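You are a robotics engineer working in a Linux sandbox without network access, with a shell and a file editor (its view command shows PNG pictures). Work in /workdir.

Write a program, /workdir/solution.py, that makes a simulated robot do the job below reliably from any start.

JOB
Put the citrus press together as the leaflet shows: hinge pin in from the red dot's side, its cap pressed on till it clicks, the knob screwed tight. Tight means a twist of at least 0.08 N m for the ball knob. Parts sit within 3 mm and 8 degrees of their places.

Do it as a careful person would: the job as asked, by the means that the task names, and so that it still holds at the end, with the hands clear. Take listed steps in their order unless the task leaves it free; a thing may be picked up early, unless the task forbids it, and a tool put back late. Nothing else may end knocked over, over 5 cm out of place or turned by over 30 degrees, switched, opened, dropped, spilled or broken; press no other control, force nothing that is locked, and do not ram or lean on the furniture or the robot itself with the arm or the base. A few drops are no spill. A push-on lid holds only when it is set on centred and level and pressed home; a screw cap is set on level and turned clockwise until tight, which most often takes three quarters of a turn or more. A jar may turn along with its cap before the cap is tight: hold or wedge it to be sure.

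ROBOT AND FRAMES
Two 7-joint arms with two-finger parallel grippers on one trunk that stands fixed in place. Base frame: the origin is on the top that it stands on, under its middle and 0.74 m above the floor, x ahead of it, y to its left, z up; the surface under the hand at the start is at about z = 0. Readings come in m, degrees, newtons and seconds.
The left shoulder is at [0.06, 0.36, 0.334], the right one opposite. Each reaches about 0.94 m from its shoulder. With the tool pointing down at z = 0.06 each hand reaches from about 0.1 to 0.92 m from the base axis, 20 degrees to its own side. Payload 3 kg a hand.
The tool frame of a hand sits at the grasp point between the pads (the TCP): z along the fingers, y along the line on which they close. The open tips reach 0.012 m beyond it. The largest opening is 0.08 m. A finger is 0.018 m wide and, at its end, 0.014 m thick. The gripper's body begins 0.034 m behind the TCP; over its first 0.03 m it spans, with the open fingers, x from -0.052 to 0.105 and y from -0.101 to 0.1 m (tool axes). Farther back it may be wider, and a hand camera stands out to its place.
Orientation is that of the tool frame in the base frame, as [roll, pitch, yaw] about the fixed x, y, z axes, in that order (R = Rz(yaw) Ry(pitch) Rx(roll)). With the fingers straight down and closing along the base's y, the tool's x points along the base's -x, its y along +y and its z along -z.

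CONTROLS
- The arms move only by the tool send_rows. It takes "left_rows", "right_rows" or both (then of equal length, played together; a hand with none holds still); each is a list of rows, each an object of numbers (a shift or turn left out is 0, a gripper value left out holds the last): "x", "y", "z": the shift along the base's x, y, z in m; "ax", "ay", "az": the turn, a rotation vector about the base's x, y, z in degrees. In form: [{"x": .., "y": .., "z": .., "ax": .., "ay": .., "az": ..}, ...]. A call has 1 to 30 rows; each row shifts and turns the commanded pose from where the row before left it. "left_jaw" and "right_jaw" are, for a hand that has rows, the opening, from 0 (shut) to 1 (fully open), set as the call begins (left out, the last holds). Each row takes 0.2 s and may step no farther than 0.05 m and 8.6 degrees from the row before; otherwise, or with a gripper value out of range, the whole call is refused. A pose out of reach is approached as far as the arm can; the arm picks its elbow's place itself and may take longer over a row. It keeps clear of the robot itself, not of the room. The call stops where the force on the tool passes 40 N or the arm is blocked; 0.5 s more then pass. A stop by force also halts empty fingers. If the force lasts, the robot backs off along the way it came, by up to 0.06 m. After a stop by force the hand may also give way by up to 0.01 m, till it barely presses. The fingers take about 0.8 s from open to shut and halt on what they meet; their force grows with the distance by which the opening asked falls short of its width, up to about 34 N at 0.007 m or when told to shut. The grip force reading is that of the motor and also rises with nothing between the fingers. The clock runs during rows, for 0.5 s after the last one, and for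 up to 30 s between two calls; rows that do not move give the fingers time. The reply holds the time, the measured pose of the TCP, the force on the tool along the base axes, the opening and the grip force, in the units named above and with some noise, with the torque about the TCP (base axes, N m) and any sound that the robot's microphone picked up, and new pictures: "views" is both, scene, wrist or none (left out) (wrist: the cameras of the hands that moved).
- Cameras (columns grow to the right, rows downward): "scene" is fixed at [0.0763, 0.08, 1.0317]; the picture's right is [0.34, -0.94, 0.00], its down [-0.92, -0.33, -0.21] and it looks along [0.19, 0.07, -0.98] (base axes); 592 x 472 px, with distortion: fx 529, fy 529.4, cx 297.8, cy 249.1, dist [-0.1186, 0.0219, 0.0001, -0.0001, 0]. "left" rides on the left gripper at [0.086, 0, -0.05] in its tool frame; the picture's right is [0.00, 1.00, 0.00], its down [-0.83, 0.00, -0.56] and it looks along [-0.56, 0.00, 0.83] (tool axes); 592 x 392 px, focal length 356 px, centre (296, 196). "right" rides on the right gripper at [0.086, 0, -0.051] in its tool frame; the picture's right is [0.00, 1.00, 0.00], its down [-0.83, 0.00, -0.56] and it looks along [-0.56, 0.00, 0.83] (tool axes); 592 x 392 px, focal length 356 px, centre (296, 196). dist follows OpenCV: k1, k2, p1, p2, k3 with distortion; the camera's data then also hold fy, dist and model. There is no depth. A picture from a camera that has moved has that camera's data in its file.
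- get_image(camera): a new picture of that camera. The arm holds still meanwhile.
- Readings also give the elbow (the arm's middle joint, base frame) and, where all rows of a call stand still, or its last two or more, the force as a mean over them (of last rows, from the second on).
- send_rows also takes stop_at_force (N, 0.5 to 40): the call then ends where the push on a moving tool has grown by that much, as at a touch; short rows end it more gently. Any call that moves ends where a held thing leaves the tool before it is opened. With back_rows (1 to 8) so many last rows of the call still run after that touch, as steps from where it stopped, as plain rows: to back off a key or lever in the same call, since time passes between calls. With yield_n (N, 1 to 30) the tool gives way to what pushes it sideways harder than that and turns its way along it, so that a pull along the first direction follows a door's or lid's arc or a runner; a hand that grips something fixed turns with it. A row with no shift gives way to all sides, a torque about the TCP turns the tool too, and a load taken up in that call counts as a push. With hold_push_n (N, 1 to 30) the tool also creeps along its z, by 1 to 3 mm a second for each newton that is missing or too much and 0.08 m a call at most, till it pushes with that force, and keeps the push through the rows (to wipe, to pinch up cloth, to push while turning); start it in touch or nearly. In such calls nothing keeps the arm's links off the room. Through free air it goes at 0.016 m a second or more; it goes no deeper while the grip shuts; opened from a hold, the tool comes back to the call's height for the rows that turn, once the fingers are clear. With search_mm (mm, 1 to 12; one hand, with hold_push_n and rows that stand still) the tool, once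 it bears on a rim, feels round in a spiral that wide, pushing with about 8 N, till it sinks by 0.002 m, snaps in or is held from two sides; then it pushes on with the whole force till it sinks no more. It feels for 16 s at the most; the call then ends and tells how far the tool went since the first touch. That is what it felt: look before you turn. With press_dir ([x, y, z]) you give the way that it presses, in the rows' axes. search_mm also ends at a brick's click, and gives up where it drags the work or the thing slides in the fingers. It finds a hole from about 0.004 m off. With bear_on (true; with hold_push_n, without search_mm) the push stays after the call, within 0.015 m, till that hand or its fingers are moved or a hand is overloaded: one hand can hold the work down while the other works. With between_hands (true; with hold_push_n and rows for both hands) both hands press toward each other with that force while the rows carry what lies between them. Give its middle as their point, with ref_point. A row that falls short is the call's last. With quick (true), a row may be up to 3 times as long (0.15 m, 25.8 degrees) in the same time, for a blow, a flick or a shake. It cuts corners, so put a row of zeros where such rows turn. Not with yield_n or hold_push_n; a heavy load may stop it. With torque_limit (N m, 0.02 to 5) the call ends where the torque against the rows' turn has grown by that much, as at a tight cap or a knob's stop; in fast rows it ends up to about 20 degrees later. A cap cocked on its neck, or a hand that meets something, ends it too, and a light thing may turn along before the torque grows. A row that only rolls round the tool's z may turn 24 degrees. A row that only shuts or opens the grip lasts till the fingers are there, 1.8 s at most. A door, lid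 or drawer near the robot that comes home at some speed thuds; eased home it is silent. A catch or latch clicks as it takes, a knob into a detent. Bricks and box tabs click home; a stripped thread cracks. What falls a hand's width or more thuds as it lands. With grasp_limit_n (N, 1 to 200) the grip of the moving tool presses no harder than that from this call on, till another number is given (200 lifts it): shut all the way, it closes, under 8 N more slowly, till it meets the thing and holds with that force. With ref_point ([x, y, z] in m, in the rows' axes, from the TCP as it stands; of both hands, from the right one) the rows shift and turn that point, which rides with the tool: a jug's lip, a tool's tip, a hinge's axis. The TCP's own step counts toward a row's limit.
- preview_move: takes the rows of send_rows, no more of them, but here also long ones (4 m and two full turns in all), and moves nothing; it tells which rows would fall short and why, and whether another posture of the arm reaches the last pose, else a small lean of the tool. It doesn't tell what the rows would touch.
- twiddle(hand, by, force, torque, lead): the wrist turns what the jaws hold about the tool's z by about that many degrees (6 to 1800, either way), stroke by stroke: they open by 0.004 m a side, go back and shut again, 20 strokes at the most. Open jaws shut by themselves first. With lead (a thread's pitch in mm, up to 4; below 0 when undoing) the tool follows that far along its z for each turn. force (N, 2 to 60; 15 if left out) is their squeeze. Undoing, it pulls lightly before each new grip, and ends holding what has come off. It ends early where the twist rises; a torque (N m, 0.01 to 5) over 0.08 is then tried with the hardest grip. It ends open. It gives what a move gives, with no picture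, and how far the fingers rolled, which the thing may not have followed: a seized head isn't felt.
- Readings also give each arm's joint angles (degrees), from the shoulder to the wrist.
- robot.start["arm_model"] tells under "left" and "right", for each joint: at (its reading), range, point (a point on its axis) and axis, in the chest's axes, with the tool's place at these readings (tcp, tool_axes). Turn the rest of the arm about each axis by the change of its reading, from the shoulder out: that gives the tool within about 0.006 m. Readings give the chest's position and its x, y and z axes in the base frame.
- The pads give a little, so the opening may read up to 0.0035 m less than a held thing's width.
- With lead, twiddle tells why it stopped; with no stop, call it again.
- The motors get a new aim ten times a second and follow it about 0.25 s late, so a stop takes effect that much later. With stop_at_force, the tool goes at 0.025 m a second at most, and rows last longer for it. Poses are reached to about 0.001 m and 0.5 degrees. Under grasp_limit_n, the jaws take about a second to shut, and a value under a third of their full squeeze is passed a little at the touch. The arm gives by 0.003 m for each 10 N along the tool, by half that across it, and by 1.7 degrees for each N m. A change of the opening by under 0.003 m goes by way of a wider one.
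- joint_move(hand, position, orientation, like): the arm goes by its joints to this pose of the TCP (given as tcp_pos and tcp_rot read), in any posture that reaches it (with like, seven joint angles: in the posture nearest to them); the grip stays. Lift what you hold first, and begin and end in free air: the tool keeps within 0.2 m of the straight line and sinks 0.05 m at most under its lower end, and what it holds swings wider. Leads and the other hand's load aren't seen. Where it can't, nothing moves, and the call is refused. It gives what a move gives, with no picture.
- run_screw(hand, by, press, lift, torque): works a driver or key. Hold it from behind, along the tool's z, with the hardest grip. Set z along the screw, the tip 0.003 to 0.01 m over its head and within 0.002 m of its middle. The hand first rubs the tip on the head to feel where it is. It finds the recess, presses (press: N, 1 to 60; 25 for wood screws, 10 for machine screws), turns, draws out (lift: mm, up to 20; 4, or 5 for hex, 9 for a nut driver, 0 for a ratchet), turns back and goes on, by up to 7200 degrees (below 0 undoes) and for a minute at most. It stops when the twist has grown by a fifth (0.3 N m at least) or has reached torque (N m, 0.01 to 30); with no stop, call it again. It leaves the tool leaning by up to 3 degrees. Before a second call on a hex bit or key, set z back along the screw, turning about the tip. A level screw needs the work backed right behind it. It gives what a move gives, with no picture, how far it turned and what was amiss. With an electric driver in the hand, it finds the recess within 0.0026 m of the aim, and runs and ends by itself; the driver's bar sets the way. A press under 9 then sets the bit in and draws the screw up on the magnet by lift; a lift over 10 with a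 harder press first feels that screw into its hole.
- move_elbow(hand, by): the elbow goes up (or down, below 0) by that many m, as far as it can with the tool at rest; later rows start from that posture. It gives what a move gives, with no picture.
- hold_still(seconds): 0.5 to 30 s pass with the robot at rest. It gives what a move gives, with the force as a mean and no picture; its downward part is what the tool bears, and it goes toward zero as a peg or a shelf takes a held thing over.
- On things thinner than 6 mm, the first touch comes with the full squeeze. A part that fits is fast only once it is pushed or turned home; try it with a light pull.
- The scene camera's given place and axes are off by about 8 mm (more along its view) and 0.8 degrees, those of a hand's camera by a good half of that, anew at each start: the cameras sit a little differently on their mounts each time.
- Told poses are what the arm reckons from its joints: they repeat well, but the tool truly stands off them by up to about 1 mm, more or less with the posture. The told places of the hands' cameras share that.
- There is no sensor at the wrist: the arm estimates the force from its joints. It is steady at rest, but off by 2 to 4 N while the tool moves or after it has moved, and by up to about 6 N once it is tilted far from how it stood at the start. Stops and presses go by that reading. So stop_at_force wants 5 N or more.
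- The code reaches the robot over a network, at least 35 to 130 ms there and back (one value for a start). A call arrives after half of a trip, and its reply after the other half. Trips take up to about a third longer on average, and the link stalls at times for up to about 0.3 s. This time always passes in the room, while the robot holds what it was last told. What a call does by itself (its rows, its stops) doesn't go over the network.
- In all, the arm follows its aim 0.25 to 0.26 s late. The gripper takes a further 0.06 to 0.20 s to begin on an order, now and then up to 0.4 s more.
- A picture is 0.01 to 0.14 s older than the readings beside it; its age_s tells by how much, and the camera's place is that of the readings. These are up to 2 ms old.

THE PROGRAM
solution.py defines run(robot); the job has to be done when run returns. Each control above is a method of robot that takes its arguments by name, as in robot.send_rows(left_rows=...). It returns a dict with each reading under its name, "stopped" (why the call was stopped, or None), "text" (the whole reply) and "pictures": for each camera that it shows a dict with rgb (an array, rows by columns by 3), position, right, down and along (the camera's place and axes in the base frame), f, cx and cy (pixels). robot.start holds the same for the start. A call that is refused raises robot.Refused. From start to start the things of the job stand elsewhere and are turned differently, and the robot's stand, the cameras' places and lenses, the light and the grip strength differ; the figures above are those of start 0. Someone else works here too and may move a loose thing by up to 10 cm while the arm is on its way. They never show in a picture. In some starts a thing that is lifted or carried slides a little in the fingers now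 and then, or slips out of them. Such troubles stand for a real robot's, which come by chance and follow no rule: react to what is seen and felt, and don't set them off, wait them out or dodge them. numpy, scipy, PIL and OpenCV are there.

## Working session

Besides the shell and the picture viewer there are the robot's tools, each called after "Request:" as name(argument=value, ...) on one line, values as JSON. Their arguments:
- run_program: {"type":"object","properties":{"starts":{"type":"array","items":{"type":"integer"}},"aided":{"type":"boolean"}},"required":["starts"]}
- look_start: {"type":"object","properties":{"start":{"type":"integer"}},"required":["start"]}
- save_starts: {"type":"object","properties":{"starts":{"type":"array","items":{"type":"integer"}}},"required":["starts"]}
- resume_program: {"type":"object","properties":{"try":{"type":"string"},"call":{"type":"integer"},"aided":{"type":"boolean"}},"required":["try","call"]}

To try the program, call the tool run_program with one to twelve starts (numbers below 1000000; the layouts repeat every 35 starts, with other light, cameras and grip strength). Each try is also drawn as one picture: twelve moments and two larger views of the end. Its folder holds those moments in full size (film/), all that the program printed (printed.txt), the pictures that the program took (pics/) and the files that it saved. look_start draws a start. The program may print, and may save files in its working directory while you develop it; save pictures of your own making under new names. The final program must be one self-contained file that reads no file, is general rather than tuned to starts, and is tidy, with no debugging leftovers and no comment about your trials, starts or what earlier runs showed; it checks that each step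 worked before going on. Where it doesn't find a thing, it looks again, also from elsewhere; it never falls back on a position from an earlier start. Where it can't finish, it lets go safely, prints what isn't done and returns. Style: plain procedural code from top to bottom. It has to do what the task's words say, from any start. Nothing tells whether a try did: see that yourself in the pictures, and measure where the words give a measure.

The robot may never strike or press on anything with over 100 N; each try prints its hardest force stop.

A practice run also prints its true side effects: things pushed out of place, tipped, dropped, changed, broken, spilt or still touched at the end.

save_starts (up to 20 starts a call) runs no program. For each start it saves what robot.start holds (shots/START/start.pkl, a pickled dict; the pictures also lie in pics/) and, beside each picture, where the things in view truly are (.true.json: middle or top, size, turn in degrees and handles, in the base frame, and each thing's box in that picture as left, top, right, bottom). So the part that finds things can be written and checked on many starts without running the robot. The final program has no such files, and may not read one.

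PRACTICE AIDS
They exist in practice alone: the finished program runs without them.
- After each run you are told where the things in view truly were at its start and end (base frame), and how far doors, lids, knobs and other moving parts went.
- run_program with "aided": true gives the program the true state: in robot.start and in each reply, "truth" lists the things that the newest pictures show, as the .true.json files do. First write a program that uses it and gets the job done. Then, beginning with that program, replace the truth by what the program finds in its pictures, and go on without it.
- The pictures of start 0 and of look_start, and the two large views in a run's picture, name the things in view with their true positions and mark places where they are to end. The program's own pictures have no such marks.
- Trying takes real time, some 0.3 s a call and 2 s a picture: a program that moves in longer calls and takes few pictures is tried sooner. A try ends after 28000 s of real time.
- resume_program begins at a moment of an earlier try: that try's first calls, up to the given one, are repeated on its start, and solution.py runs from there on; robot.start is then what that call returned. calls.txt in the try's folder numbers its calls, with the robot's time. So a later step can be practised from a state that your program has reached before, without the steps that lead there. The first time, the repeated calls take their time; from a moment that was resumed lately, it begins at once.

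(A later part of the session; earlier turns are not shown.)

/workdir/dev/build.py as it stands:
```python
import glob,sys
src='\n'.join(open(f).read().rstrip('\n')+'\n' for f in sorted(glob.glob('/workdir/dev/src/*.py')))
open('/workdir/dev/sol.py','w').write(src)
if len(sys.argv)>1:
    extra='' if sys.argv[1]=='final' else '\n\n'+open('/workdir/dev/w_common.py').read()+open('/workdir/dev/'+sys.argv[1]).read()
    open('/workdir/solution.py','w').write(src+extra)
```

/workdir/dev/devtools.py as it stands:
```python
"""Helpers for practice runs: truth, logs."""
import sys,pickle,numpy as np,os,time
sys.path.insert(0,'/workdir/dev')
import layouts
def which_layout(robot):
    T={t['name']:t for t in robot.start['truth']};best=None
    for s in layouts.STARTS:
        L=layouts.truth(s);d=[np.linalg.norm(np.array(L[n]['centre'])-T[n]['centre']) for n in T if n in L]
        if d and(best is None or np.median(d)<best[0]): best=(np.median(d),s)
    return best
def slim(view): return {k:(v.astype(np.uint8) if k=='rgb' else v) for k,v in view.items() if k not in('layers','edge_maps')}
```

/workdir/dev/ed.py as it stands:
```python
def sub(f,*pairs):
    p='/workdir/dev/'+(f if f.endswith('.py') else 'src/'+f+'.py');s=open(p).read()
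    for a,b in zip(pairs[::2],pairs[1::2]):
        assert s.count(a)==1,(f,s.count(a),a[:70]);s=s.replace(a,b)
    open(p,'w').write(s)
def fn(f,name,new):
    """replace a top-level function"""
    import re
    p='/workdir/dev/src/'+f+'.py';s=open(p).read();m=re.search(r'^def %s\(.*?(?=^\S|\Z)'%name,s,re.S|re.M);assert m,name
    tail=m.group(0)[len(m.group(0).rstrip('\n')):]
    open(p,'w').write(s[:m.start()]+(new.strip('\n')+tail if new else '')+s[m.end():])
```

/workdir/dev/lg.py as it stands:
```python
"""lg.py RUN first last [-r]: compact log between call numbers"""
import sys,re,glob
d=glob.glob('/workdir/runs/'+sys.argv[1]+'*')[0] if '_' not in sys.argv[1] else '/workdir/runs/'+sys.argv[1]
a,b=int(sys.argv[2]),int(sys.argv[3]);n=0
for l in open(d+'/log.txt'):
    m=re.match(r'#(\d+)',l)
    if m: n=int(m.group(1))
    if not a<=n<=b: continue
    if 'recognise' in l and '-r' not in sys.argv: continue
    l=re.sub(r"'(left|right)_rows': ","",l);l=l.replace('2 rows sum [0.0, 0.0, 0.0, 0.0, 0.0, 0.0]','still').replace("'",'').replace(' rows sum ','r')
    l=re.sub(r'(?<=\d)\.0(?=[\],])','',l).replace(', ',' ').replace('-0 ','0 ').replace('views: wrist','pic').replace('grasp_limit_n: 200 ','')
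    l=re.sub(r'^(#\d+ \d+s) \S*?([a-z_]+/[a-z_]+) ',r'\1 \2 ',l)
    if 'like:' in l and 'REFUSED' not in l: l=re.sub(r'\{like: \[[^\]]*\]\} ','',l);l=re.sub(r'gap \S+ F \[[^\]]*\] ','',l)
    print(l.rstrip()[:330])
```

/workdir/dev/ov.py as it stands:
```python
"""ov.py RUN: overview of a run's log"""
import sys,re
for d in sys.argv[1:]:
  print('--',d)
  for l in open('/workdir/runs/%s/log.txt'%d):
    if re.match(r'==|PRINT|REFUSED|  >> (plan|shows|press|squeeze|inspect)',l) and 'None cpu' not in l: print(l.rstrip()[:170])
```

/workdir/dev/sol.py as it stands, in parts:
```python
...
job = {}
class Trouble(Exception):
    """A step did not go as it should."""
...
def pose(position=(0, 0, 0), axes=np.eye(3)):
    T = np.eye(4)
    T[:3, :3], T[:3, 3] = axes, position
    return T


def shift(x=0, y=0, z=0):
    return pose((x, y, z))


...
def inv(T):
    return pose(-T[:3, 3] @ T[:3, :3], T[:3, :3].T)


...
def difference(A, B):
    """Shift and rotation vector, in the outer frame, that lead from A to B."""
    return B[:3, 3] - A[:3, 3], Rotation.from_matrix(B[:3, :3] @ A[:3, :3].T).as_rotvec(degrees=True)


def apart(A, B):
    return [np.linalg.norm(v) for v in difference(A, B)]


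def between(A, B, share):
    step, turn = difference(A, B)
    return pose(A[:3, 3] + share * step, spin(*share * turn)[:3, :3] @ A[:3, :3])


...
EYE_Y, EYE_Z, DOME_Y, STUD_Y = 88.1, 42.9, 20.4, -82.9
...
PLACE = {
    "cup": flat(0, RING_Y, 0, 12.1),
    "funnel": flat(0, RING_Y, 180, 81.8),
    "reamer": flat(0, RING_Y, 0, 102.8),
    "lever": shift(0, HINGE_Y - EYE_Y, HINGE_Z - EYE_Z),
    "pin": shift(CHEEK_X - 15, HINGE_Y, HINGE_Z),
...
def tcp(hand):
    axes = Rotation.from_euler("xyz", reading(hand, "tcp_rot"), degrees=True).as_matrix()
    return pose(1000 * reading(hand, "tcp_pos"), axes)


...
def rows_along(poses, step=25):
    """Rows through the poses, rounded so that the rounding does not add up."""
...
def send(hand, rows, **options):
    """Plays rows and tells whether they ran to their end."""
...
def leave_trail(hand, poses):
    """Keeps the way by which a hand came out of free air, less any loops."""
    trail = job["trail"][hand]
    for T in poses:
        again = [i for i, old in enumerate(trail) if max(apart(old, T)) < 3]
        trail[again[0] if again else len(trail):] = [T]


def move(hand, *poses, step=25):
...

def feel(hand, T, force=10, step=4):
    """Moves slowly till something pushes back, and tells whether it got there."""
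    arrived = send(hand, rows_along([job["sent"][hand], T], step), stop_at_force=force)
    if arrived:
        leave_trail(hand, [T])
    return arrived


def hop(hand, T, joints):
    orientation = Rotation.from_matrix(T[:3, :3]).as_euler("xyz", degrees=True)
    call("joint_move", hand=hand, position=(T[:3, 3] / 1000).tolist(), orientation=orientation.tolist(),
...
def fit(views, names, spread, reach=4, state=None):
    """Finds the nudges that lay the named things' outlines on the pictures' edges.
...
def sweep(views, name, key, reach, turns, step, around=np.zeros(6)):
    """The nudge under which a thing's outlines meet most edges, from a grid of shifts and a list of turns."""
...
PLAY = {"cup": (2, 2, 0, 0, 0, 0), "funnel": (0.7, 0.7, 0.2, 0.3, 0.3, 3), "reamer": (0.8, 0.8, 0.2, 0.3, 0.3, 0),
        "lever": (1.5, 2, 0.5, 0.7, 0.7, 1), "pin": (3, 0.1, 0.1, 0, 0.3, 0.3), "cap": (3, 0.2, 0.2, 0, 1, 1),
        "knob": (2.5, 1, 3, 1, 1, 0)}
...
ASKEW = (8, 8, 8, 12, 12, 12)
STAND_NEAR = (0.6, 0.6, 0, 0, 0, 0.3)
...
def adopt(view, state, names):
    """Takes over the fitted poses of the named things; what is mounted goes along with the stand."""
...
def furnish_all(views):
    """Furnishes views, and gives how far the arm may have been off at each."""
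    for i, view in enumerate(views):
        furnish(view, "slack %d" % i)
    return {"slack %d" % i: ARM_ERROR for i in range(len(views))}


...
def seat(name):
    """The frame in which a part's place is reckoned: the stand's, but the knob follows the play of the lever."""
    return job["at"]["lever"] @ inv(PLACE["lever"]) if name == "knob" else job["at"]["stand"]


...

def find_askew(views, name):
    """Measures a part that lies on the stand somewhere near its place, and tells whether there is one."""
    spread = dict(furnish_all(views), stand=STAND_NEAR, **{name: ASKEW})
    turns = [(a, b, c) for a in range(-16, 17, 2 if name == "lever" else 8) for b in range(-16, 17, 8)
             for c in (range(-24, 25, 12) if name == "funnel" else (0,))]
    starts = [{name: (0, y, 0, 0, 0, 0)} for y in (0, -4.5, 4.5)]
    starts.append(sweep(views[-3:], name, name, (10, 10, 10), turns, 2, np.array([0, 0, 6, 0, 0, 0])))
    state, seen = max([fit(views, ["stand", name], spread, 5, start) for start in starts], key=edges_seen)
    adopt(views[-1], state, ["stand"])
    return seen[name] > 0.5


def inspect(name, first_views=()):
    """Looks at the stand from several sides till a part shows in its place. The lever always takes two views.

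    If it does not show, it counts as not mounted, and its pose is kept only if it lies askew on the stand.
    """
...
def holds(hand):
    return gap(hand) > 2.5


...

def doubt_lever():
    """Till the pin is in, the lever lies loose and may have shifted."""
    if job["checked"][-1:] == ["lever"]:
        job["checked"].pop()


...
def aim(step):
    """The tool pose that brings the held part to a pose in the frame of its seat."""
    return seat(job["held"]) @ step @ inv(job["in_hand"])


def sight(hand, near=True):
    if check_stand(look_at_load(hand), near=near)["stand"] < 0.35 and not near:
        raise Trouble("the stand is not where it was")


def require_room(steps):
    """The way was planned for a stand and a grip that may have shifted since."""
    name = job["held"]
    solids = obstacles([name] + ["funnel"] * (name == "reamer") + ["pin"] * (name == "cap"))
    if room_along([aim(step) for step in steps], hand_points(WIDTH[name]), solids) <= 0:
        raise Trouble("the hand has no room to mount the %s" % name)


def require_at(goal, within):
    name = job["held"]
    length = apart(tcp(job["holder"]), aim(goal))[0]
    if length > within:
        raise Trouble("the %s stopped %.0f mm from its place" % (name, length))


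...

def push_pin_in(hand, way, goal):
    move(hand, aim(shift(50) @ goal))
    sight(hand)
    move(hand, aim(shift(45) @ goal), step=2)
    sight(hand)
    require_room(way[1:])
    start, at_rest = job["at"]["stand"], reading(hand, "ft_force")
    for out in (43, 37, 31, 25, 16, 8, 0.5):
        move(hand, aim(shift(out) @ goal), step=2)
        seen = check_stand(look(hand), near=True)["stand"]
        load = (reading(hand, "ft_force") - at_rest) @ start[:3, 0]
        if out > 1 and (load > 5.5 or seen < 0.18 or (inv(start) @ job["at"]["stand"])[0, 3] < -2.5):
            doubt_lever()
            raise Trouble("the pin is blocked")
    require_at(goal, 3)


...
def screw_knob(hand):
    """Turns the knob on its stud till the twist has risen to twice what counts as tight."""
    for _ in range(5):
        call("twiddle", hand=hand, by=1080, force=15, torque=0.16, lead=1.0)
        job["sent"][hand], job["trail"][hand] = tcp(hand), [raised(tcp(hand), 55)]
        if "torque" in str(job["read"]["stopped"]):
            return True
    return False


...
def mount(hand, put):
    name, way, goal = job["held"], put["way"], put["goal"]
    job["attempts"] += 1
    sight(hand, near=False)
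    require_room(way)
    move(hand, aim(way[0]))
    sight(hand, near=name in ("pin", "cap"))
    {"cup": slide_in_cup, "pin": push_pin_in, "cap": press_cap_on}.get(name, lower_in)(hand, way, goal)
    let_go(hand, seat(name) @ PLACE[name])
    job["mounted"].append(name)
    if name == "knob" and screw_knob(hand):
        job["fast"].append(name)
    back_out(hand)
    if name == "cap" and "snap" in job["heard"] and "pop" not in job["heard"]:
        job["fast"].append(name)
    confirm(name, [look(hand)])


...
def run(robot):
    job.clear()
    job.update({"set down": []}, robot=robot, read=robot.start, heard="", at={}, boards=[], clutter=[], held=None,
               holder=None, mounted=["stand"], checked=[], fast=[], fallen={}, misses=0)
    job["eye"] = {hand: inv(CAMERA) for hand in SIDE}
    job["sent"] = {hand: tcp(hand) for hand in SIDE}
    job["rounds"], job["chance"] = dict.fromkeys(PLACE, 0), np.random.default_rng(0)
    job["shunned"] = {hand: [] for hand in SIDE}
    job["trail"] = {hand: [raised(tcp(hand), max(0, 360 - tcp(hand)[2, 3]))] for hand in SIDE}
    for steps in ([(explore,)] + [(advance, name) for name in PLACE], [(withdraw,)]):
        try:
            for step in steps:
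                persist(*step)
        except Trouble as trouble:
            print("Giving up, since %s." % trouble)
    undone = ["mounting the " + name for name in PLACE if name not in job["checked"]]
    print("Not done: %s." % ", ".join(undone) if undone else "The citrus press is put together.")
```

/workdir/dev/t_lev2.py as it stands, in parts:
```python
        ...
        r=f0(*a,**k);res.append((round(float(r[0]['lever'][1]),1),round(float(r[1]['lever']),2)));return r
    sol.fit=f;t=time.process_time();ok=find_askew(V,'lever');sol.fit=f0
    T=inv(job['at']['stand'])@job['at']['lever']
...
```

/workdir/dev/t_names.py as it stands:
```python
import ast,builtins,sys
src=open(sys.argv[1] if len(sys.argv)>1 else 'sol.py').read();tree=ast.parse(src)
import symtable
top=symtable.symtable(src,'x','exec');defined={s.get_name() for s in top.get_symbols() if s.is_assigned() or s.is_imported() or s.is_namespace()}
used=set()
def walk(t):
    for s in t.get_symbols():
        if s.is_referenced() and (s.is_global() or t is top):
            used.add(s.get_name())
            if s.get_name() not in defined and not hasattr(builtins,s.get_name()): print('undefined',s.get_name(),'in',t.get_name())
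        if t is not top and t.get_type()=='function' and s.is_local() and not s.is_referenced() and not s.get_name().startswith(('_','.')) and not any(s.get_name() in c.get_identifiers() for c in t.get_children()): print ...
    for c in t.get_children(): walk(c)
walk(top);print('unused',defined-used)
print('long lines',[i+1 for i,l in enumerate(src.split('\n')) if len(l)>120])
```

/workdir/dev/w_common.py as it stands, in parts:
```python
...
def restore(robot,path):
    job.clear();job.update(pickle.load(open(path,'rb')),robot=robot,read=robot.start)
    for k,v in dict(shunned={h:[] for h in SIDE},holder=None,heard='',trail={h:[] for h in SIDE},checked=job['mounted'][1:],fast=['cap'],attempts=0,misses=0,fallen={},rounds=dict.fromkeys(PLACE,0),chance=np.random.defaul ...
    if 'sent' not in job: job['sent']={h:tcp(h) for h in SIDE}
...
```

```bash
cd /workdir/dev; python3 - <<'E'
from ed import *
fn('h_see','find_askew','''
def find_askew(views, name):
    """Measures a part that lies on the stand somewhere near its place, and tells whether there is one."""
    spread = dict(furnish_all(views), stand=STAND_NEAR)
    turns = [(a, b, c) for a in range(-16, 17, 4 if name == "lever" else 8) for b in range(-16, 17, 8)
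             for c in (range(-24, 25, 12) if name == "funnel" else (0,))]
    swept = sweep(views[-3:], name, name, (10, 10, 10), turns, 2, np.array([0, 0, 6, 0, 0, 0]))
    tries = [(PLAY[name], {name: (0, y, 0, 0, 0, 0)}) for y in (0, -4.5, 4.5)] + [(ASKEW, None), (ASKEW, swept)]
    state, seen = None, {name: -1}
    for play, start in tries:
        other, seen_other = fit(views, ["stand", name], spread | {name: play}, 5, start)
        if seen_other[name] > seen[name] + 0.025:
            state, seen = other, seen_other
    adopt(views[-1], state, ["stand"])
    return seen[name] > 0.5
''')
sub('h_see','"lever": (1.5, 2, 0.5, 0.7, 0.7, 1)','"lever": (1.5, 4, 0.3, 0.4, 0.4, 1)')
E
python3 build.py
(python3 t_lev2.py 047_start{41,39,35,32,36} $(cd ../runs; ls -d 041_*) > o1.txt 2>&1 &  python3 t_lev2.py 047_start{38,40,42,43,44,45} $(cd ../runs; ls -d 040_* | head -12) > o2.txt 2>&1; wait); cat o1.txt o2.txt
```

```text
047_start41 True False eye [-0.4  3.7  1.3] turn [1.  0.1 0.7] [(-0.1, 0.54), (-3.2, 0.53), (4.3, 0.66), (1.1, 0.66), (4.4, 0.72)] cpu 14
047_start39 True False eye [-0.2  4.5 -0. ] turn [ 0.1 -0.   0.3] [(0.1, 0.61), (-1.0, 0.6), (4.6, 0.7), (0.2, 0.62), (4.6, 0.7)] cpu 14
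047_start35 True False eye [-0.5  1.5 12.6] turn [7.5 0.1 0.5] [(-0.4, 0.39), (-2.5, 0.39), (4.9, 0.41), (2.3, 0.66), (7.8, 0.77)] cpu 9
047_start32 True True eye [-0.1 -0.5  0.1] turn [ 0.2 -0.   0.1] [(-0.4, 0.71), (-0.4, 0.71), (2.4, 0.59), (-0.4, 0.71), (-0.4, 0.71)] cpu 12
047_start36 True True eye [ 0.1  1.  -0.1] turn [-0.1 -0.  -0.4] [(0.9, 0.78), (0.9, 0.79), (0.9, 0.79), (1.0, 0.79), (1.0, 0.79)] cpu 8
041_start29 True True eye [-0.  -0.8  0.1] turn [0.1 0.  0.2] [(-0.8, 0.72), (-0.8, 0.72), (4.6, 0.62), (-0.8, 0.71), (-0.8, 0.71)] cpu 12
041_start30 True True eye [ 0.2 -0.1  0.1] turn [ 0.1  0.1 -0.1] [(-0.0, 0.75), (-0.0, 0.75), (4.6, 0.63), (-0.2, 0.73), (-0.2, 0.73)] cpu 6
041_start31 True True eye [-0.6 -0.2  0.1] turn [ 0.1 -0.  -0.5] [(-0.1, 0.77), (-0.1, 0.78), (4.5, 0.65), (-0.1, 0.76), (-0.1, 0.76)] cpu 6
041_start33 True True eye [-0.2 -0.2  0. ] turn [ 0.  -0.1 -0.1] [(-0.2, 0.75), (-4.0, 0.67), (4.6, 0.66), (-0.2, 0.76), (-0.2, 0.76)] cpu 5
047_start38 True False eye [-0.   1.  -0.3] turn [ 1.5 -2.3  0.2] [(1.0, 0.61), (-2.8, 0.57), (1.3, 0.6), (2.2, 0.7), (1.5, 0.69)] cpu 15
047_start40 True True eye [-0.3  1.2 -0. ] turn [ 0.   0.  -0.2] [(1.2, 0.74), (-3.4, 0.64), (1.2, 0.74), (1.2, 0.73), (1.2, 0.73)] cpu 13
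047_start42 True True eye [-0.2  0.8  0.2] turn [ 0.1 -0.  -0. ] [(0.9, 0.79), (-1.6, 0.67), (0.9, 0.79), (0.9, 0.79), (0.9, 0.79)] cpu 10
047_start43 True True eye [0.2 0.8 0.1] turn [ 0.1 -0.2 -0.3] [(0.8, 0.79), (-2.1, 0.64), (4.1, 0.69), (1.0, 0.79), (1.0, 0.79)] cpu 12
047_start44 True True eye [0.3 0.8 0.2] turn [ 0.1 -0.1 -0. ] [(0.8, 0.67), (-2.2, 0.58), (4.3, 0.57), (0.9, 0.67), (0.9, 0.67)] cpu 11
047_start45 True True eye [ 0.1 -0.4  2.2] turn [ 1.2 -0.2 -0.3] [(0.3, 0.59), (-1.4, 0.52), (0.3, 0.59), (0.5, 0.6), (0.6, 0.63)] cpu 12
```

```bash
cd /workdir/dev; for s in 40 36 44; do echo "-- $s"; grep -n "stopped in row\|stopped:" ../runs/047_start$s/log.txt | grep -v "twist\|torque" | sed "s/'//g" | cut -c1-420; done
```

```text
-- 40
245:#157 379s deliver/set_down/feel r {right_rows: 11 rows sum [-0.1, 0.2, -30.1, 0.0, 0.0, 0.0], stop_at_force: 10} -> [119.9, -135.7, 53.8] gap 55.4 F [-1.8, -0.9, 1.4] stopped in row 11 (right hand): the force on the tool changed by as much as was asked; the commanded pose now lies on the rows line, as far along as the tool got stopped in row 11 (right hand): the force on the tool changed by as much as was asked; 
493:#304 652s transfer/slide_stand/move r {right_rows: 5 rows sum [19.1, 30.6, 0.0, 0.0, 0.0, -15.0]} -> [163.9, 18.0, 137.0] gap 33.1 F [-2.4, -2.8, -0.1] stopped in row 2 (right hand): the force on the tool passed its limit at 40 N (the readings are from after the stop); the commanded pose is now the measured one stopped in row 2 (right hand): the force on the tool passed its limit at 40 N (the readings are from af
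495:PRINT Trying again, since the right hand was stopped: stopped in row 2 (right hand): the force on the tool passed its limit at 40 N (the readings are from after the stop); the commanded pose is now the measured one.
533:#334 717s transfer/slide_stand/move r {right_rows: 5 rows sum [19.0, 30.6, 0.0, 0.0, -0.1, -15.0]} -> [165.2, 22.6, 136.7] gap 33.1 F [-0.2, -1.5, -3.0] stopped in row 3 (right hand): the force on the tool passed its limit at 40 N (the readings are from after the stop); the commanded pose is now the measured one stopped in row 3 (right hand): the force on the tool passed its limit at 40 N (the readings are from a
535:PRINT Trying again, since the right hand was stopped: stopped in row 3 (right hand): the force on the tool passed its limit at 40 N (the readings are from after the stop); the commanded pose is now the measured one.
565:#356 773s transfer/slide_stand/move r {right_rows: 5 rows sum [19.3, 30.6, -0.2, 0.0, 0.0, -15.0]} -> [181.0, 52.9, 137.1] gap 33.1 F [-2.9, 1.5, -0.8] stopped in row 5 (right hand): the force on the tool passed its limit at 40 N (the readings are from after the stop); the commanded pose is now the measured one stopped in row 5 (right hand): the force on the tool passed its limit at 40 N (the readings are from af
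567:PRINT Trying again, since the right hand was stopped: stopped in row 5 (right hand): the force on the tool passed its limit at 40 N (the readings are from after the stop); the commanded pose is now the measured one.
596:#377 830s transfer/slide_stand/move r {right_rows: 4 rows sum [14.6, 26.1, -0.2, 0.0, 0.0, -14.9]} -> [179.8, 55.7, 137.1] gap 33.1 F [-1.8, -1.1, -2.3] stopped in row 3 (right hand): the force on the tool passed its limit at 40 N (the readings are from after the stop); the commanded pose is now the measured one stopped in row 3 (right hand): the force on the tool passed its limit at 40 N (the readings are from a
598:PRINT Trying again, since the right hand was stopped: stopped in row 3 (right hand): the force on the tool passed its limit at 40 N (the readings are from after the stop); the commanded pose is now the measured one.
984:#613 1284s mount/lower_in/feel l {left_rows: 3 rows sum [0.3, 0.2, -6.0, -0.2, 0.0, -0.2], stop_at_force: 10} -> [391.3, 145.1, 181.8] gap 25.9 F [-4.0, 0.9, -1.9] stopped in row 3 (left hand): the force on the tool changed by as much as was asked; the commanded pose now lies on the rows line, as far along as the tool got stopped in row 3 (left hand): the force on the tool changed by as much as was asked; the com
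-- 36
699:#393 808s transfer/fetch/feel l {left_rows: 7 rows sum [0.2, 0.1, -24.9, 0.0, 0.0, -0.1], stop_at_force: 10} -> [198.3, -19.8, 14.4] gap 29.9 F [1.1, 0.5, 0.0] stopped in row 7 (left hand): the force on the tool passed its limit at 40 N (the readings are from after the stop); the commanded pose is now the measured one stopped in row 7 (left hand): the force on the tool passed its limit at 40 N (the readings are f
-- 44
456:#242 518s set_out/swing/glide r {right_rows: 6 rows sum [36.2, 44.6, 50.8, -4.7, 6.9, -28.3]} -> [239.8, 94.5, 183.2] gap 0.0 F [0.3, 2.4, 1.1] J [-18.0, 27.0, 82.0, 139.0, -24.0, 39.0, -149.0] stopped in row 6 (right hand): the held thing left the tool; the commanded pose is now the measured one heard: thud stopped in row 6 (right hand): the held thing left the tool; the commanded pose is now the measured one
457:PRINT Trying again, since the right hand was stopped: stopped in row 6 (right hand): the held thing left the tool; the commanded pose is now the measured one.
506:#273 586s transfer/fetch/feel l {left_rows: 7 rows sum [0.1, -0.1, -24.9, 0.0, 0.0, 0.0], stop_at_force: 10} -> [204.6, 73.8, 14.2] gap 30.0 F [1.4, -2.2, 1.2] stopped in row 7 (left hand): the force on the tool passed its limit at 40 N (the readings are from after the stop); the commanded pose is now the measured one stopped in row 7 (left hand): the force on the tool passed its limit at 40 N (the readings are f
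647:#363 749s set_out/swing/glide l {left_rows: 6 rows sum [28.1, 69.5, 57.6, 0.5, 0.1, 18.1]} -> [308.8, 41.2, 216.7] gap 0.0 F [-0.6, -1.3, -0.9] J [38.0, -14.0, 15.0, 153.0, 4.0, 42.0, -93.0] stopped in row 6 (left hand): the held thing left the tool; the commanded pose is now the measured one heard: thud stopped in row 6 (left hand): the held thing left the tool; the commanded pose is now the measured one
648:PRINT Trying again, since the left hand was stopped: stopped in row 6 (left hand): the held thing left the tool; the commanded pose is now the measured one.
```

```bash
cd /workdir/dev; python3 - <<'E'
from ed import *
fn('h_see','in_place','''
def in_place(name):
    """What counts for the lever is that its eye is in line with the holes in the cheeks."""
    point = shift(0, EYE_Y, EYE_Z) if name == "lever" else shift()
    step, turn = difference(PLACE[name] @ point, inv(seat(name)) @ job["at"][name] @ point)
    return np.linalg.norm(step) < 3 and np.linalg.norm(turn) < 6 and (name != "lever" or abs(step[1]) < 1.5)
''')
E
python3 ov.py 047_start40 | cut -c1-150 | head -40; python3 lg.py 047_start40 292 306 | cut -c1-220
```

```text
-- 047_start40
PRINT Trying again, since the stand is not where it was.
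== advance cup checkpoint 76
  >> plan_slide ['cup'] right from [159.0, 154.0, 0.0, 92.0] to [189.0, 64.0, 0.0, 152.0] grasp tilt [-1.0, 0.0, 0.0, 0.0, 1.0, 0.0, 0.0, 0.0, -1.0] c
== advance cup checkpoint 105
  >> plan_next cup right mounts=False cost=8.1 tilt=-30 cpu 4
== advance cup checkpoint 159
  >> plan_next cup left mounts=True cost=8.1 tilt=60 cpu 3
  >> inspect cup True [[0.8, -0.1, -0.0], [0.0, 0.0, -0.0]] cpu 0
== advance funnel checkpoint 218
  >> plan_next funnel left mounts=True cost=2.3 tilt=30 cpu 0
  >> inspect funnel True [[0.7, 0.2, 0.0], [0.0, 0.0, 0.3]] cpu 0
== advance reamer checkpoint 258
  >> plan_next reamer right mounts=True cost=1.7 tilt=15 cpu 2
  >> inspect reamer True [[-0.2, 0.1, -0.0], [-0.0, 0.0, 0.0]] cpu 0
== advance lever checkpoint 292
  >> plan_slide ['lever', 'pin', 'cap', 'knob'] right from [189.0, 64.0, -0.0, 152.0] to [309.0, 154.0, -0.0, 92.0] grasp tilt [-0.0, -1.0, -0.0, -1.0
PRINT Trying again, since the right hand was stopped: stopped in row 2 (right hand): the force on the tool passed its limit at 40 N (the readings are 
== advance lever checkpoint 306
  >> plan_slide ['lever', 'pin', 'cap', 'knob'] right from [189.0, 64.0, -0.0, 152.0] to [309.0, 154.0, -0.0, 92.0] grasp tilt [-0.0, -1.0, -0.0, -1.0
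PRINT Trying again, since the right hand was stopped: stopped in row 3 (right hand): the force on the tool passed its limit at 40 N (the readings are 
== advance lever checkpoint 336
  >> plan_slide ['lever', 'pin', 'cap', 'knob'] right from [191.0, 67.0, -0.0, 150.0] to [311.0, 157.0, -0.0, 90.0] grasp tilt [-0.0, -1.0, -0.0, -1.0
PRINT Trying again, since the right hand was stopped: stopped in row 5 (right hand): the force on the tool passed its limit at 40 N (the readings are 
== advance lever checkpoint 358
  >> plan_slide ['lever', 'pin', 'cap', 'knob'] right from [218.0, 90.0, -0.0, 135.0] to [308.0, 150.0, -0.0, 75.0] grasp tilt [-0.0, -1.0, -0.0, -1.0
PRINT Trying again, since the right hand was stopped: stopped in row 3 (right hand): the force on the tool passed its limit at 40 N (the readings are 
== advance lever checkpoint 379
  >> plan_next lever right mounts=True cost=3.3 tilt=30 cpu 0
  >> inspect lever True [[-0.3, 1.2, 0.0], [-0.0, -0.1, -0.1]] cpu 0
== advance pin checkpoint 416
  >> plan_slide ['pin', 'cap', 'knob'] left from [218.0, 91.0, -0.0, 133.0] to [278.0, 181.0, -0.0, 73.0] grasp tilt [0.5, -0.0, 0.9, 0.0, -1.0, -0.0,
== advance pin checkpoint 434
  >> inspect lever True [[-0.9, 1.4, -0.2], [0.1, -0.7, -0.0]] cpu 2
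== advance pin checkpoint 445
  >> plan_next pin left mounts=True cost=8.1 tilt=30 cpu 1
  >> inspect pin True [[0.2, -0.0, -0.0], [-0.0, -0.0, 0.0]] cpu 1
== advance cap checkpoint 489
  >> plan_next cap right mounts=False cost=6.8 tilt=0 cpu 15
== advance cap checkpoint 521
#292 622s mount/look r {still pic} -> [197.5 78.4 223.9] gap 50.9 F [-2.1 0.1 -2.3]
   FIT72 check_stand {stand: [-0.18 0.04 0 0 0 -0.29] funnel: [-0.59 -0.09 -0.02 0 -0.03 0.35] reamer: [-0.21 0.1 0 0 0.02 0]} {stand: 0.77 cup: 0 funnel: 0.88 reamer: 0.64 points: 659.53}
  >> inspect reamer True [[-0.2 0.1 -0] [0 0 0]] cpu 0
== advance lever checkpoint 292
#293 624s swing/hop r -> [239 78.2 311.2] J [61 -2 2 122 13 77 30]
#294 626s swing/hop r -> [270.9 64.8 410.3] J [93 -5 -39 112 24 93 51]
#295 627s look_down/look r {still pic} -> [270.8 64.8 410] gap 50.9 F [-1.7 -0.8 -0.9]
  >> plan_slide [lever pin cap knob] right from [189 64 0 152] to [309 154 0 92] grasp tilt [0 -1 0 -1 0 0 0 0 -1] cpu 8
#296 638s swing/hop r -> [281 61.9 276.5] J [59 4 0 120 7 77 -16]
#297 640s swing/hop r -> [259.2 64.8 190] J [20 11 46 129 -10 62 -83]
#298 643s swing/hop r -> [210.1 102.8 212.2] J [-18 21 90 137 -29 47 -149]
#299 644s slide_stand/jaws r {still right_jaw: 0.75} -> [210.2 102.8 212.1] gap 59.8 F [-0.7 -1.5 -2.2]
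#300 645s slide_stand/look r {still pic} -> [210.2 102.8 212.1] gap 59.8 F [-1.1 -1.5 -2.3]
   FIT73 check_stand {stand: [0.47 0.31 0 0 0 0.26] cup: [0.56 0.14 0 0 0 0] funnel: [-0.24 0.16 0 -0.02 -0.01 0.32] reamer: [-0.46 0.01 0 0.02 -0.01 0]} {stand: 0.8 cup: 0.83 funnel: 0.91 reamer: 0.7 points: 741.41}
#301 647s slide_stand/move r {5r[-45.7 -84.1 -37.3 0 0 0.2]} -> [164.3 18.2 174.7] gap 59.8 F [-1 -0.3 -1.2]
#302 650s slide_stand/feel r {10r[0 0.1 -38 0 0.1 0.1] stop_at_force: 10} -> [164 18.1 136.8] gap 59.8 F [-2 -0.3 -1.1]
#303 652s slide_stand/jaws r {still right_jaw: 0.0} -> [164 18.1 136.7] gap 33.1 F [-0.6 0.1 -0.5]
#304 652s slide_stand/move r {5r[19.1 30.6 0 0 0 -15]} -> [163.9 18 137] gap 33.1 F [-2.4 -2.8 -0.1] stopped in row 2 (right hand): the force on the tool passed its limit at 40 N (the readings are from after the stop); t
#305 654s slide_stand/jaws r {still right_jaw: 0.75} -> [163.9 18 137] gap 60.0 F [-2.1 -0.8 -1.8]
PRINT Trying again since the right hand was stopped: stopped in row 2 (right hand): the force on the tool passed its limit at 40 N (the readings are from after the stop); the commanded pose is now the measured one.
#306 655s back_out/move r {4r[0 -0.1 55 0 0 0.1]} -> [164.3 18 191.9] gap 60.0 F [-0.7 -0.6 -3.9]
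== advance lever checkpoint 306
```

View /workdir/runs/047_start40/film.png

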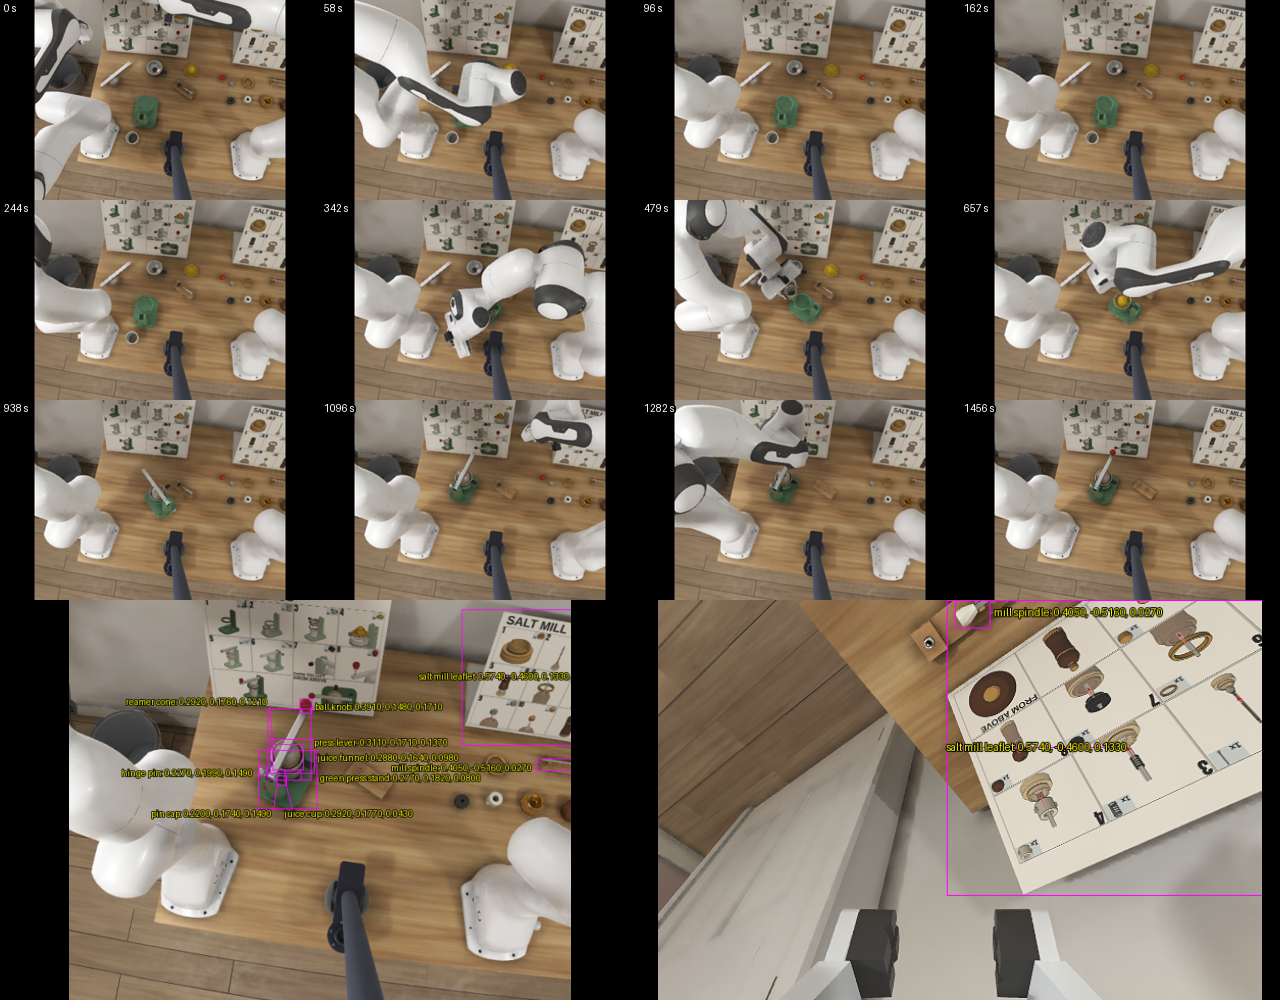

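```bash
cd /workdir/dev; python3 - <<'E'
from ed import *
fn('f_move','feel','''
def feel(hand, T, force=10, step=4):
    """Moves slowly, and slower still at the end, till something pushes back. Tells whether it got there."""
    start = job["sent"][hand]
    near = between(T, start, 3 / max(apart(start, T)[0], 3))
    arrived = send(hand, np.vstack([rows_along([start, near], step), rows_along([near, T], 0.8)]), stop_at_force=force)
    if arrived:
        leave_trail(hand, [T])
    return arrived
''')
fn('j_steps','require_at','''
def require_at(goal, within):
    length, angle = apart(tcp(job["holder"]), aim(goal))
    if length > within or angle > 2 * within:
        raise Trouble("the %s stopped %.0f mm and %.0f degrees from its place" % (job["held"], length, angle))
''')
fn('j_steps','lower_in','''
def line_up(hand, way):
    move(hand, aim(way[1]))
    for _ in range(3):
        sight(hand)
        if apart(tcp(hand), aim(way[1]))[0] < 1.2:
            break
        move(hand, aim(way[1]), step=2)
    require_room(way[1:])


def lower_in(hand, way, goal):
    line_up(hand, way)
    feel(hand, aim(way[2]), step=3)
    require_at(way[2], 3.3)
    if job["held"] == "knob":
        centred = job["at"]["stand"] @ way[2] @ inv(job["in_hand"])
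        move(hand, pose((*centred[:2, 3], tcp(hand)[2, 3]), centred[:3, :3]), step=1)


def lower_lever(hand, way, goal):
    """Sways the eye into the narrow slot between the cheeks. If it caught on one, the lever has turned in the grip."""
    line_up(hand, way)
    sway = [(0, 0), (0.8, 1), (-0.8, 2), (0.8, 3.5), (-0.8, 5), (0, 6.5)]
    move(hand, *[aim(shift(x, 0, -down) @ way[1]) for x, down in sway], step=0.6)
    feel(hand, aim(way[2]), step=3)
    sight(hand)
    require_at(way[2], 3.5)
''')
sub('j_steps','''    {"cup": slide_in_cup, "pin": push_pin_in, "cap": press_cap_on}.get(name, lower_in)(hand, way, goal)
''','''    special = {"cup": slide_in_cup, "lever": lower_lever, "pin": push_pin_in, "cap": press_cap_on}
    special.get(name, lower_in)(hand, way, goal)
''','''            doubt_lever()
            raise Trouble("the pin is blocked")''','''            doubt_lever()
            job["blocks"] += 1
            if job["blocks"] % 2 == 0:
                job["mounted"].remove("lever")
            raise Trouble("the pin is blocked")''',
'''def push_pin_in(hand, way, goal):
''','''def push_pin_in(hand, way, goal):
    """If the pin is blocked, the lever is checked again, and every second time it is put in anew."""
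''',
'''        if "torque" in str(job["read"]["stopped"]):
            return True
    return False''','''        if job["read"]["stopped"] and ("torque" in job["read"]["stopped"] or not holds(hand)):
            return holds(hand)
    return False''')
sub('z_run','fallen={}, misses=0)','fallen={}, misses=0, blocks=0)')
sub('w_common.py','misses=0,','misses=0,blocks=0,')
E
grep -n "screw_knob" ../runs/047_start{32,36,40}/log.txt | cut -c1-420 | head -8; grep -h "slide_stand/move" ../runs/04[0-7]_*/log.txt | grep -c . ; grep -l "slide_stand/move.*stopped" ../runs/0*/log.txt
```

```text
../runs/047_start32/log.txt:897:#535 1122s transfer/deliver/mount/screw_knob r {'by': 1080, 'force': 15, 'torque': 0.16, 'lead': 1.0} -> [217.3, 129.4, 172.6] gap 41.4 F [1.3, -0.5, -1.2]  fingers rolled: 1040.0 strokes: 7
../runs/047_start32/log.txt:898:#536 1184s transfer/deliver/mount/screw_knob r {'by': 1080, 'force': 15, 'torque': 0.16, 'lead': 1.0} -> [216.6, 128.6, 169.9] gap 41.4 F [1.5, -0.8, -2.1]  fingers rolled: 900.0 strokes: 6
../runs/047_start32/log.txt:899:#537 1219s transfer/deliver/mount/screw_knob r {'by': 1080, 'force': 15, 'torque': 0.16, 'lead': 1.0} -> [217.6, 128.2, 168.6] gap 41.2 F [1.8, -0.6, -1.2] the twist at the wrist rose to the torque asked for fingers rolled: 210.0 strokes: 4 stopped: the twist at the wrist rose to the torque asked for
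../runs/047_start36/log.txt:910:#519 1091s advance/deliver/mount/screw_knob r {'by': 1080, 'force': 15, 'torque': 0.16, 'lead': 1.0} -> [284.1, 162.5, 175.7] gap 41.8 F [-0.8, 0.1, -0.1]  fingers rolled: 1080.0 strokes: 7
../runs/047_start36/log.txt:911:#520 1152s advance/deliver/mount/screw_knob r {'by': 1080, 'force': 15, 'torque': 0.16, 'lead': 1.0} -> [284.9, 161.5, 172.5] gap 41.8 F [-1.0, -0.6, 0.2]  fingers rolled: 930.0 strokes: 6
../runs/047_start36/log.txt:912:#521 1178s advance/deliver/mount/screw_knob r {'by': 1080, 'force': 15, 'torque': 0.16, 'lead': 1.0} -> [284.5, 160.9, 171.9] gap 41.2 F [0.0, 0.6, -0.4] the twist at the wrist rose to the torque asked for fingers rolled: 147.0 strokes: 3 stopped: the twist at the wrist rose to the torque asked for
../runs/047_start40/log.txt:987:#616 1350s transfer/deliver/mount/screw_knob l {'by': 1080, 'force': 15, 'torque': 0.16, 'lead': 1.0} -> [390.9, 147.5, 177.2] gap 41.3 F [-0.2, -1.0, -0.5]  fingers rolled: 1070.0 strokes: 7
../runs/047_start40/log.txt:988:#617 1412s transfer/deliver/mount/screw_knob l {'by': 1080, 'force': 15, 'torque': 0.16, 'lead': 1.0} -> [391.2, 148.4, 174.4] gap 41.3 F [0.4, -1.3, 0.7]  fingers rolled: 890.0 strokes: 6
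107
../runs/041_start29/log.txt
../runs/047_start40/log.txt
```

```bash
cd /workdir/dev && python3 build.py && python3 t_names.py | tail -3; wc -l src/*; cat mkres.sh; cat build.py
```

```text
unused local goal in lower_lever
unused {'_', 'run'}
long lines []
    70 src/a_head.py
   114 src/b_shapes.py
    89 src/c_kin.py
   251 src/d_plan.py
   430 src/e_grasps.py
   177 src/f_move.py
   194 src/g_fit.py
   184 src/h_see.py
   309 src/i_find.py
    65 src/i_lost.py
   289 src/j_steps.py
   107 src/z_run.py
  2279 total
#!/bin/bash
# mkres.sh RUN CALL [last part]
cat w_full.py > w_res.py
cat >> w_res.py <<F
def _resume(robot):
    restore(robot,'/workdir/runs/$1/cp_$2.pkl')
    for n in PLACE:
        if n not in job['checked']: persist(advance,n)
        if n=='${3:-knob}': break
    if n=='knob': persist(withdraw)
    print('resumed part done',job['checked'])
def run(robot): guarded(robot,_resume)
F
python3 build.py w_res.py
import glob,sys
src='\n'.join(open(f).read().rstrip('\n')+'\n' for f in sorted(glob.glob('/workdir/dev/src/*.py')))
open('/workdir/dev/sol.py','w').write(src)
if len(sys.argv)>1:
    extra='' if sys.argv[1]=='final' else '\n\n'+open('/workdir/dev/w_common.py').read()+open('/workdir/dev/'+sys.argv[1]).read()
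    open('/workdir/solution.py','w').write(src+extra)
```

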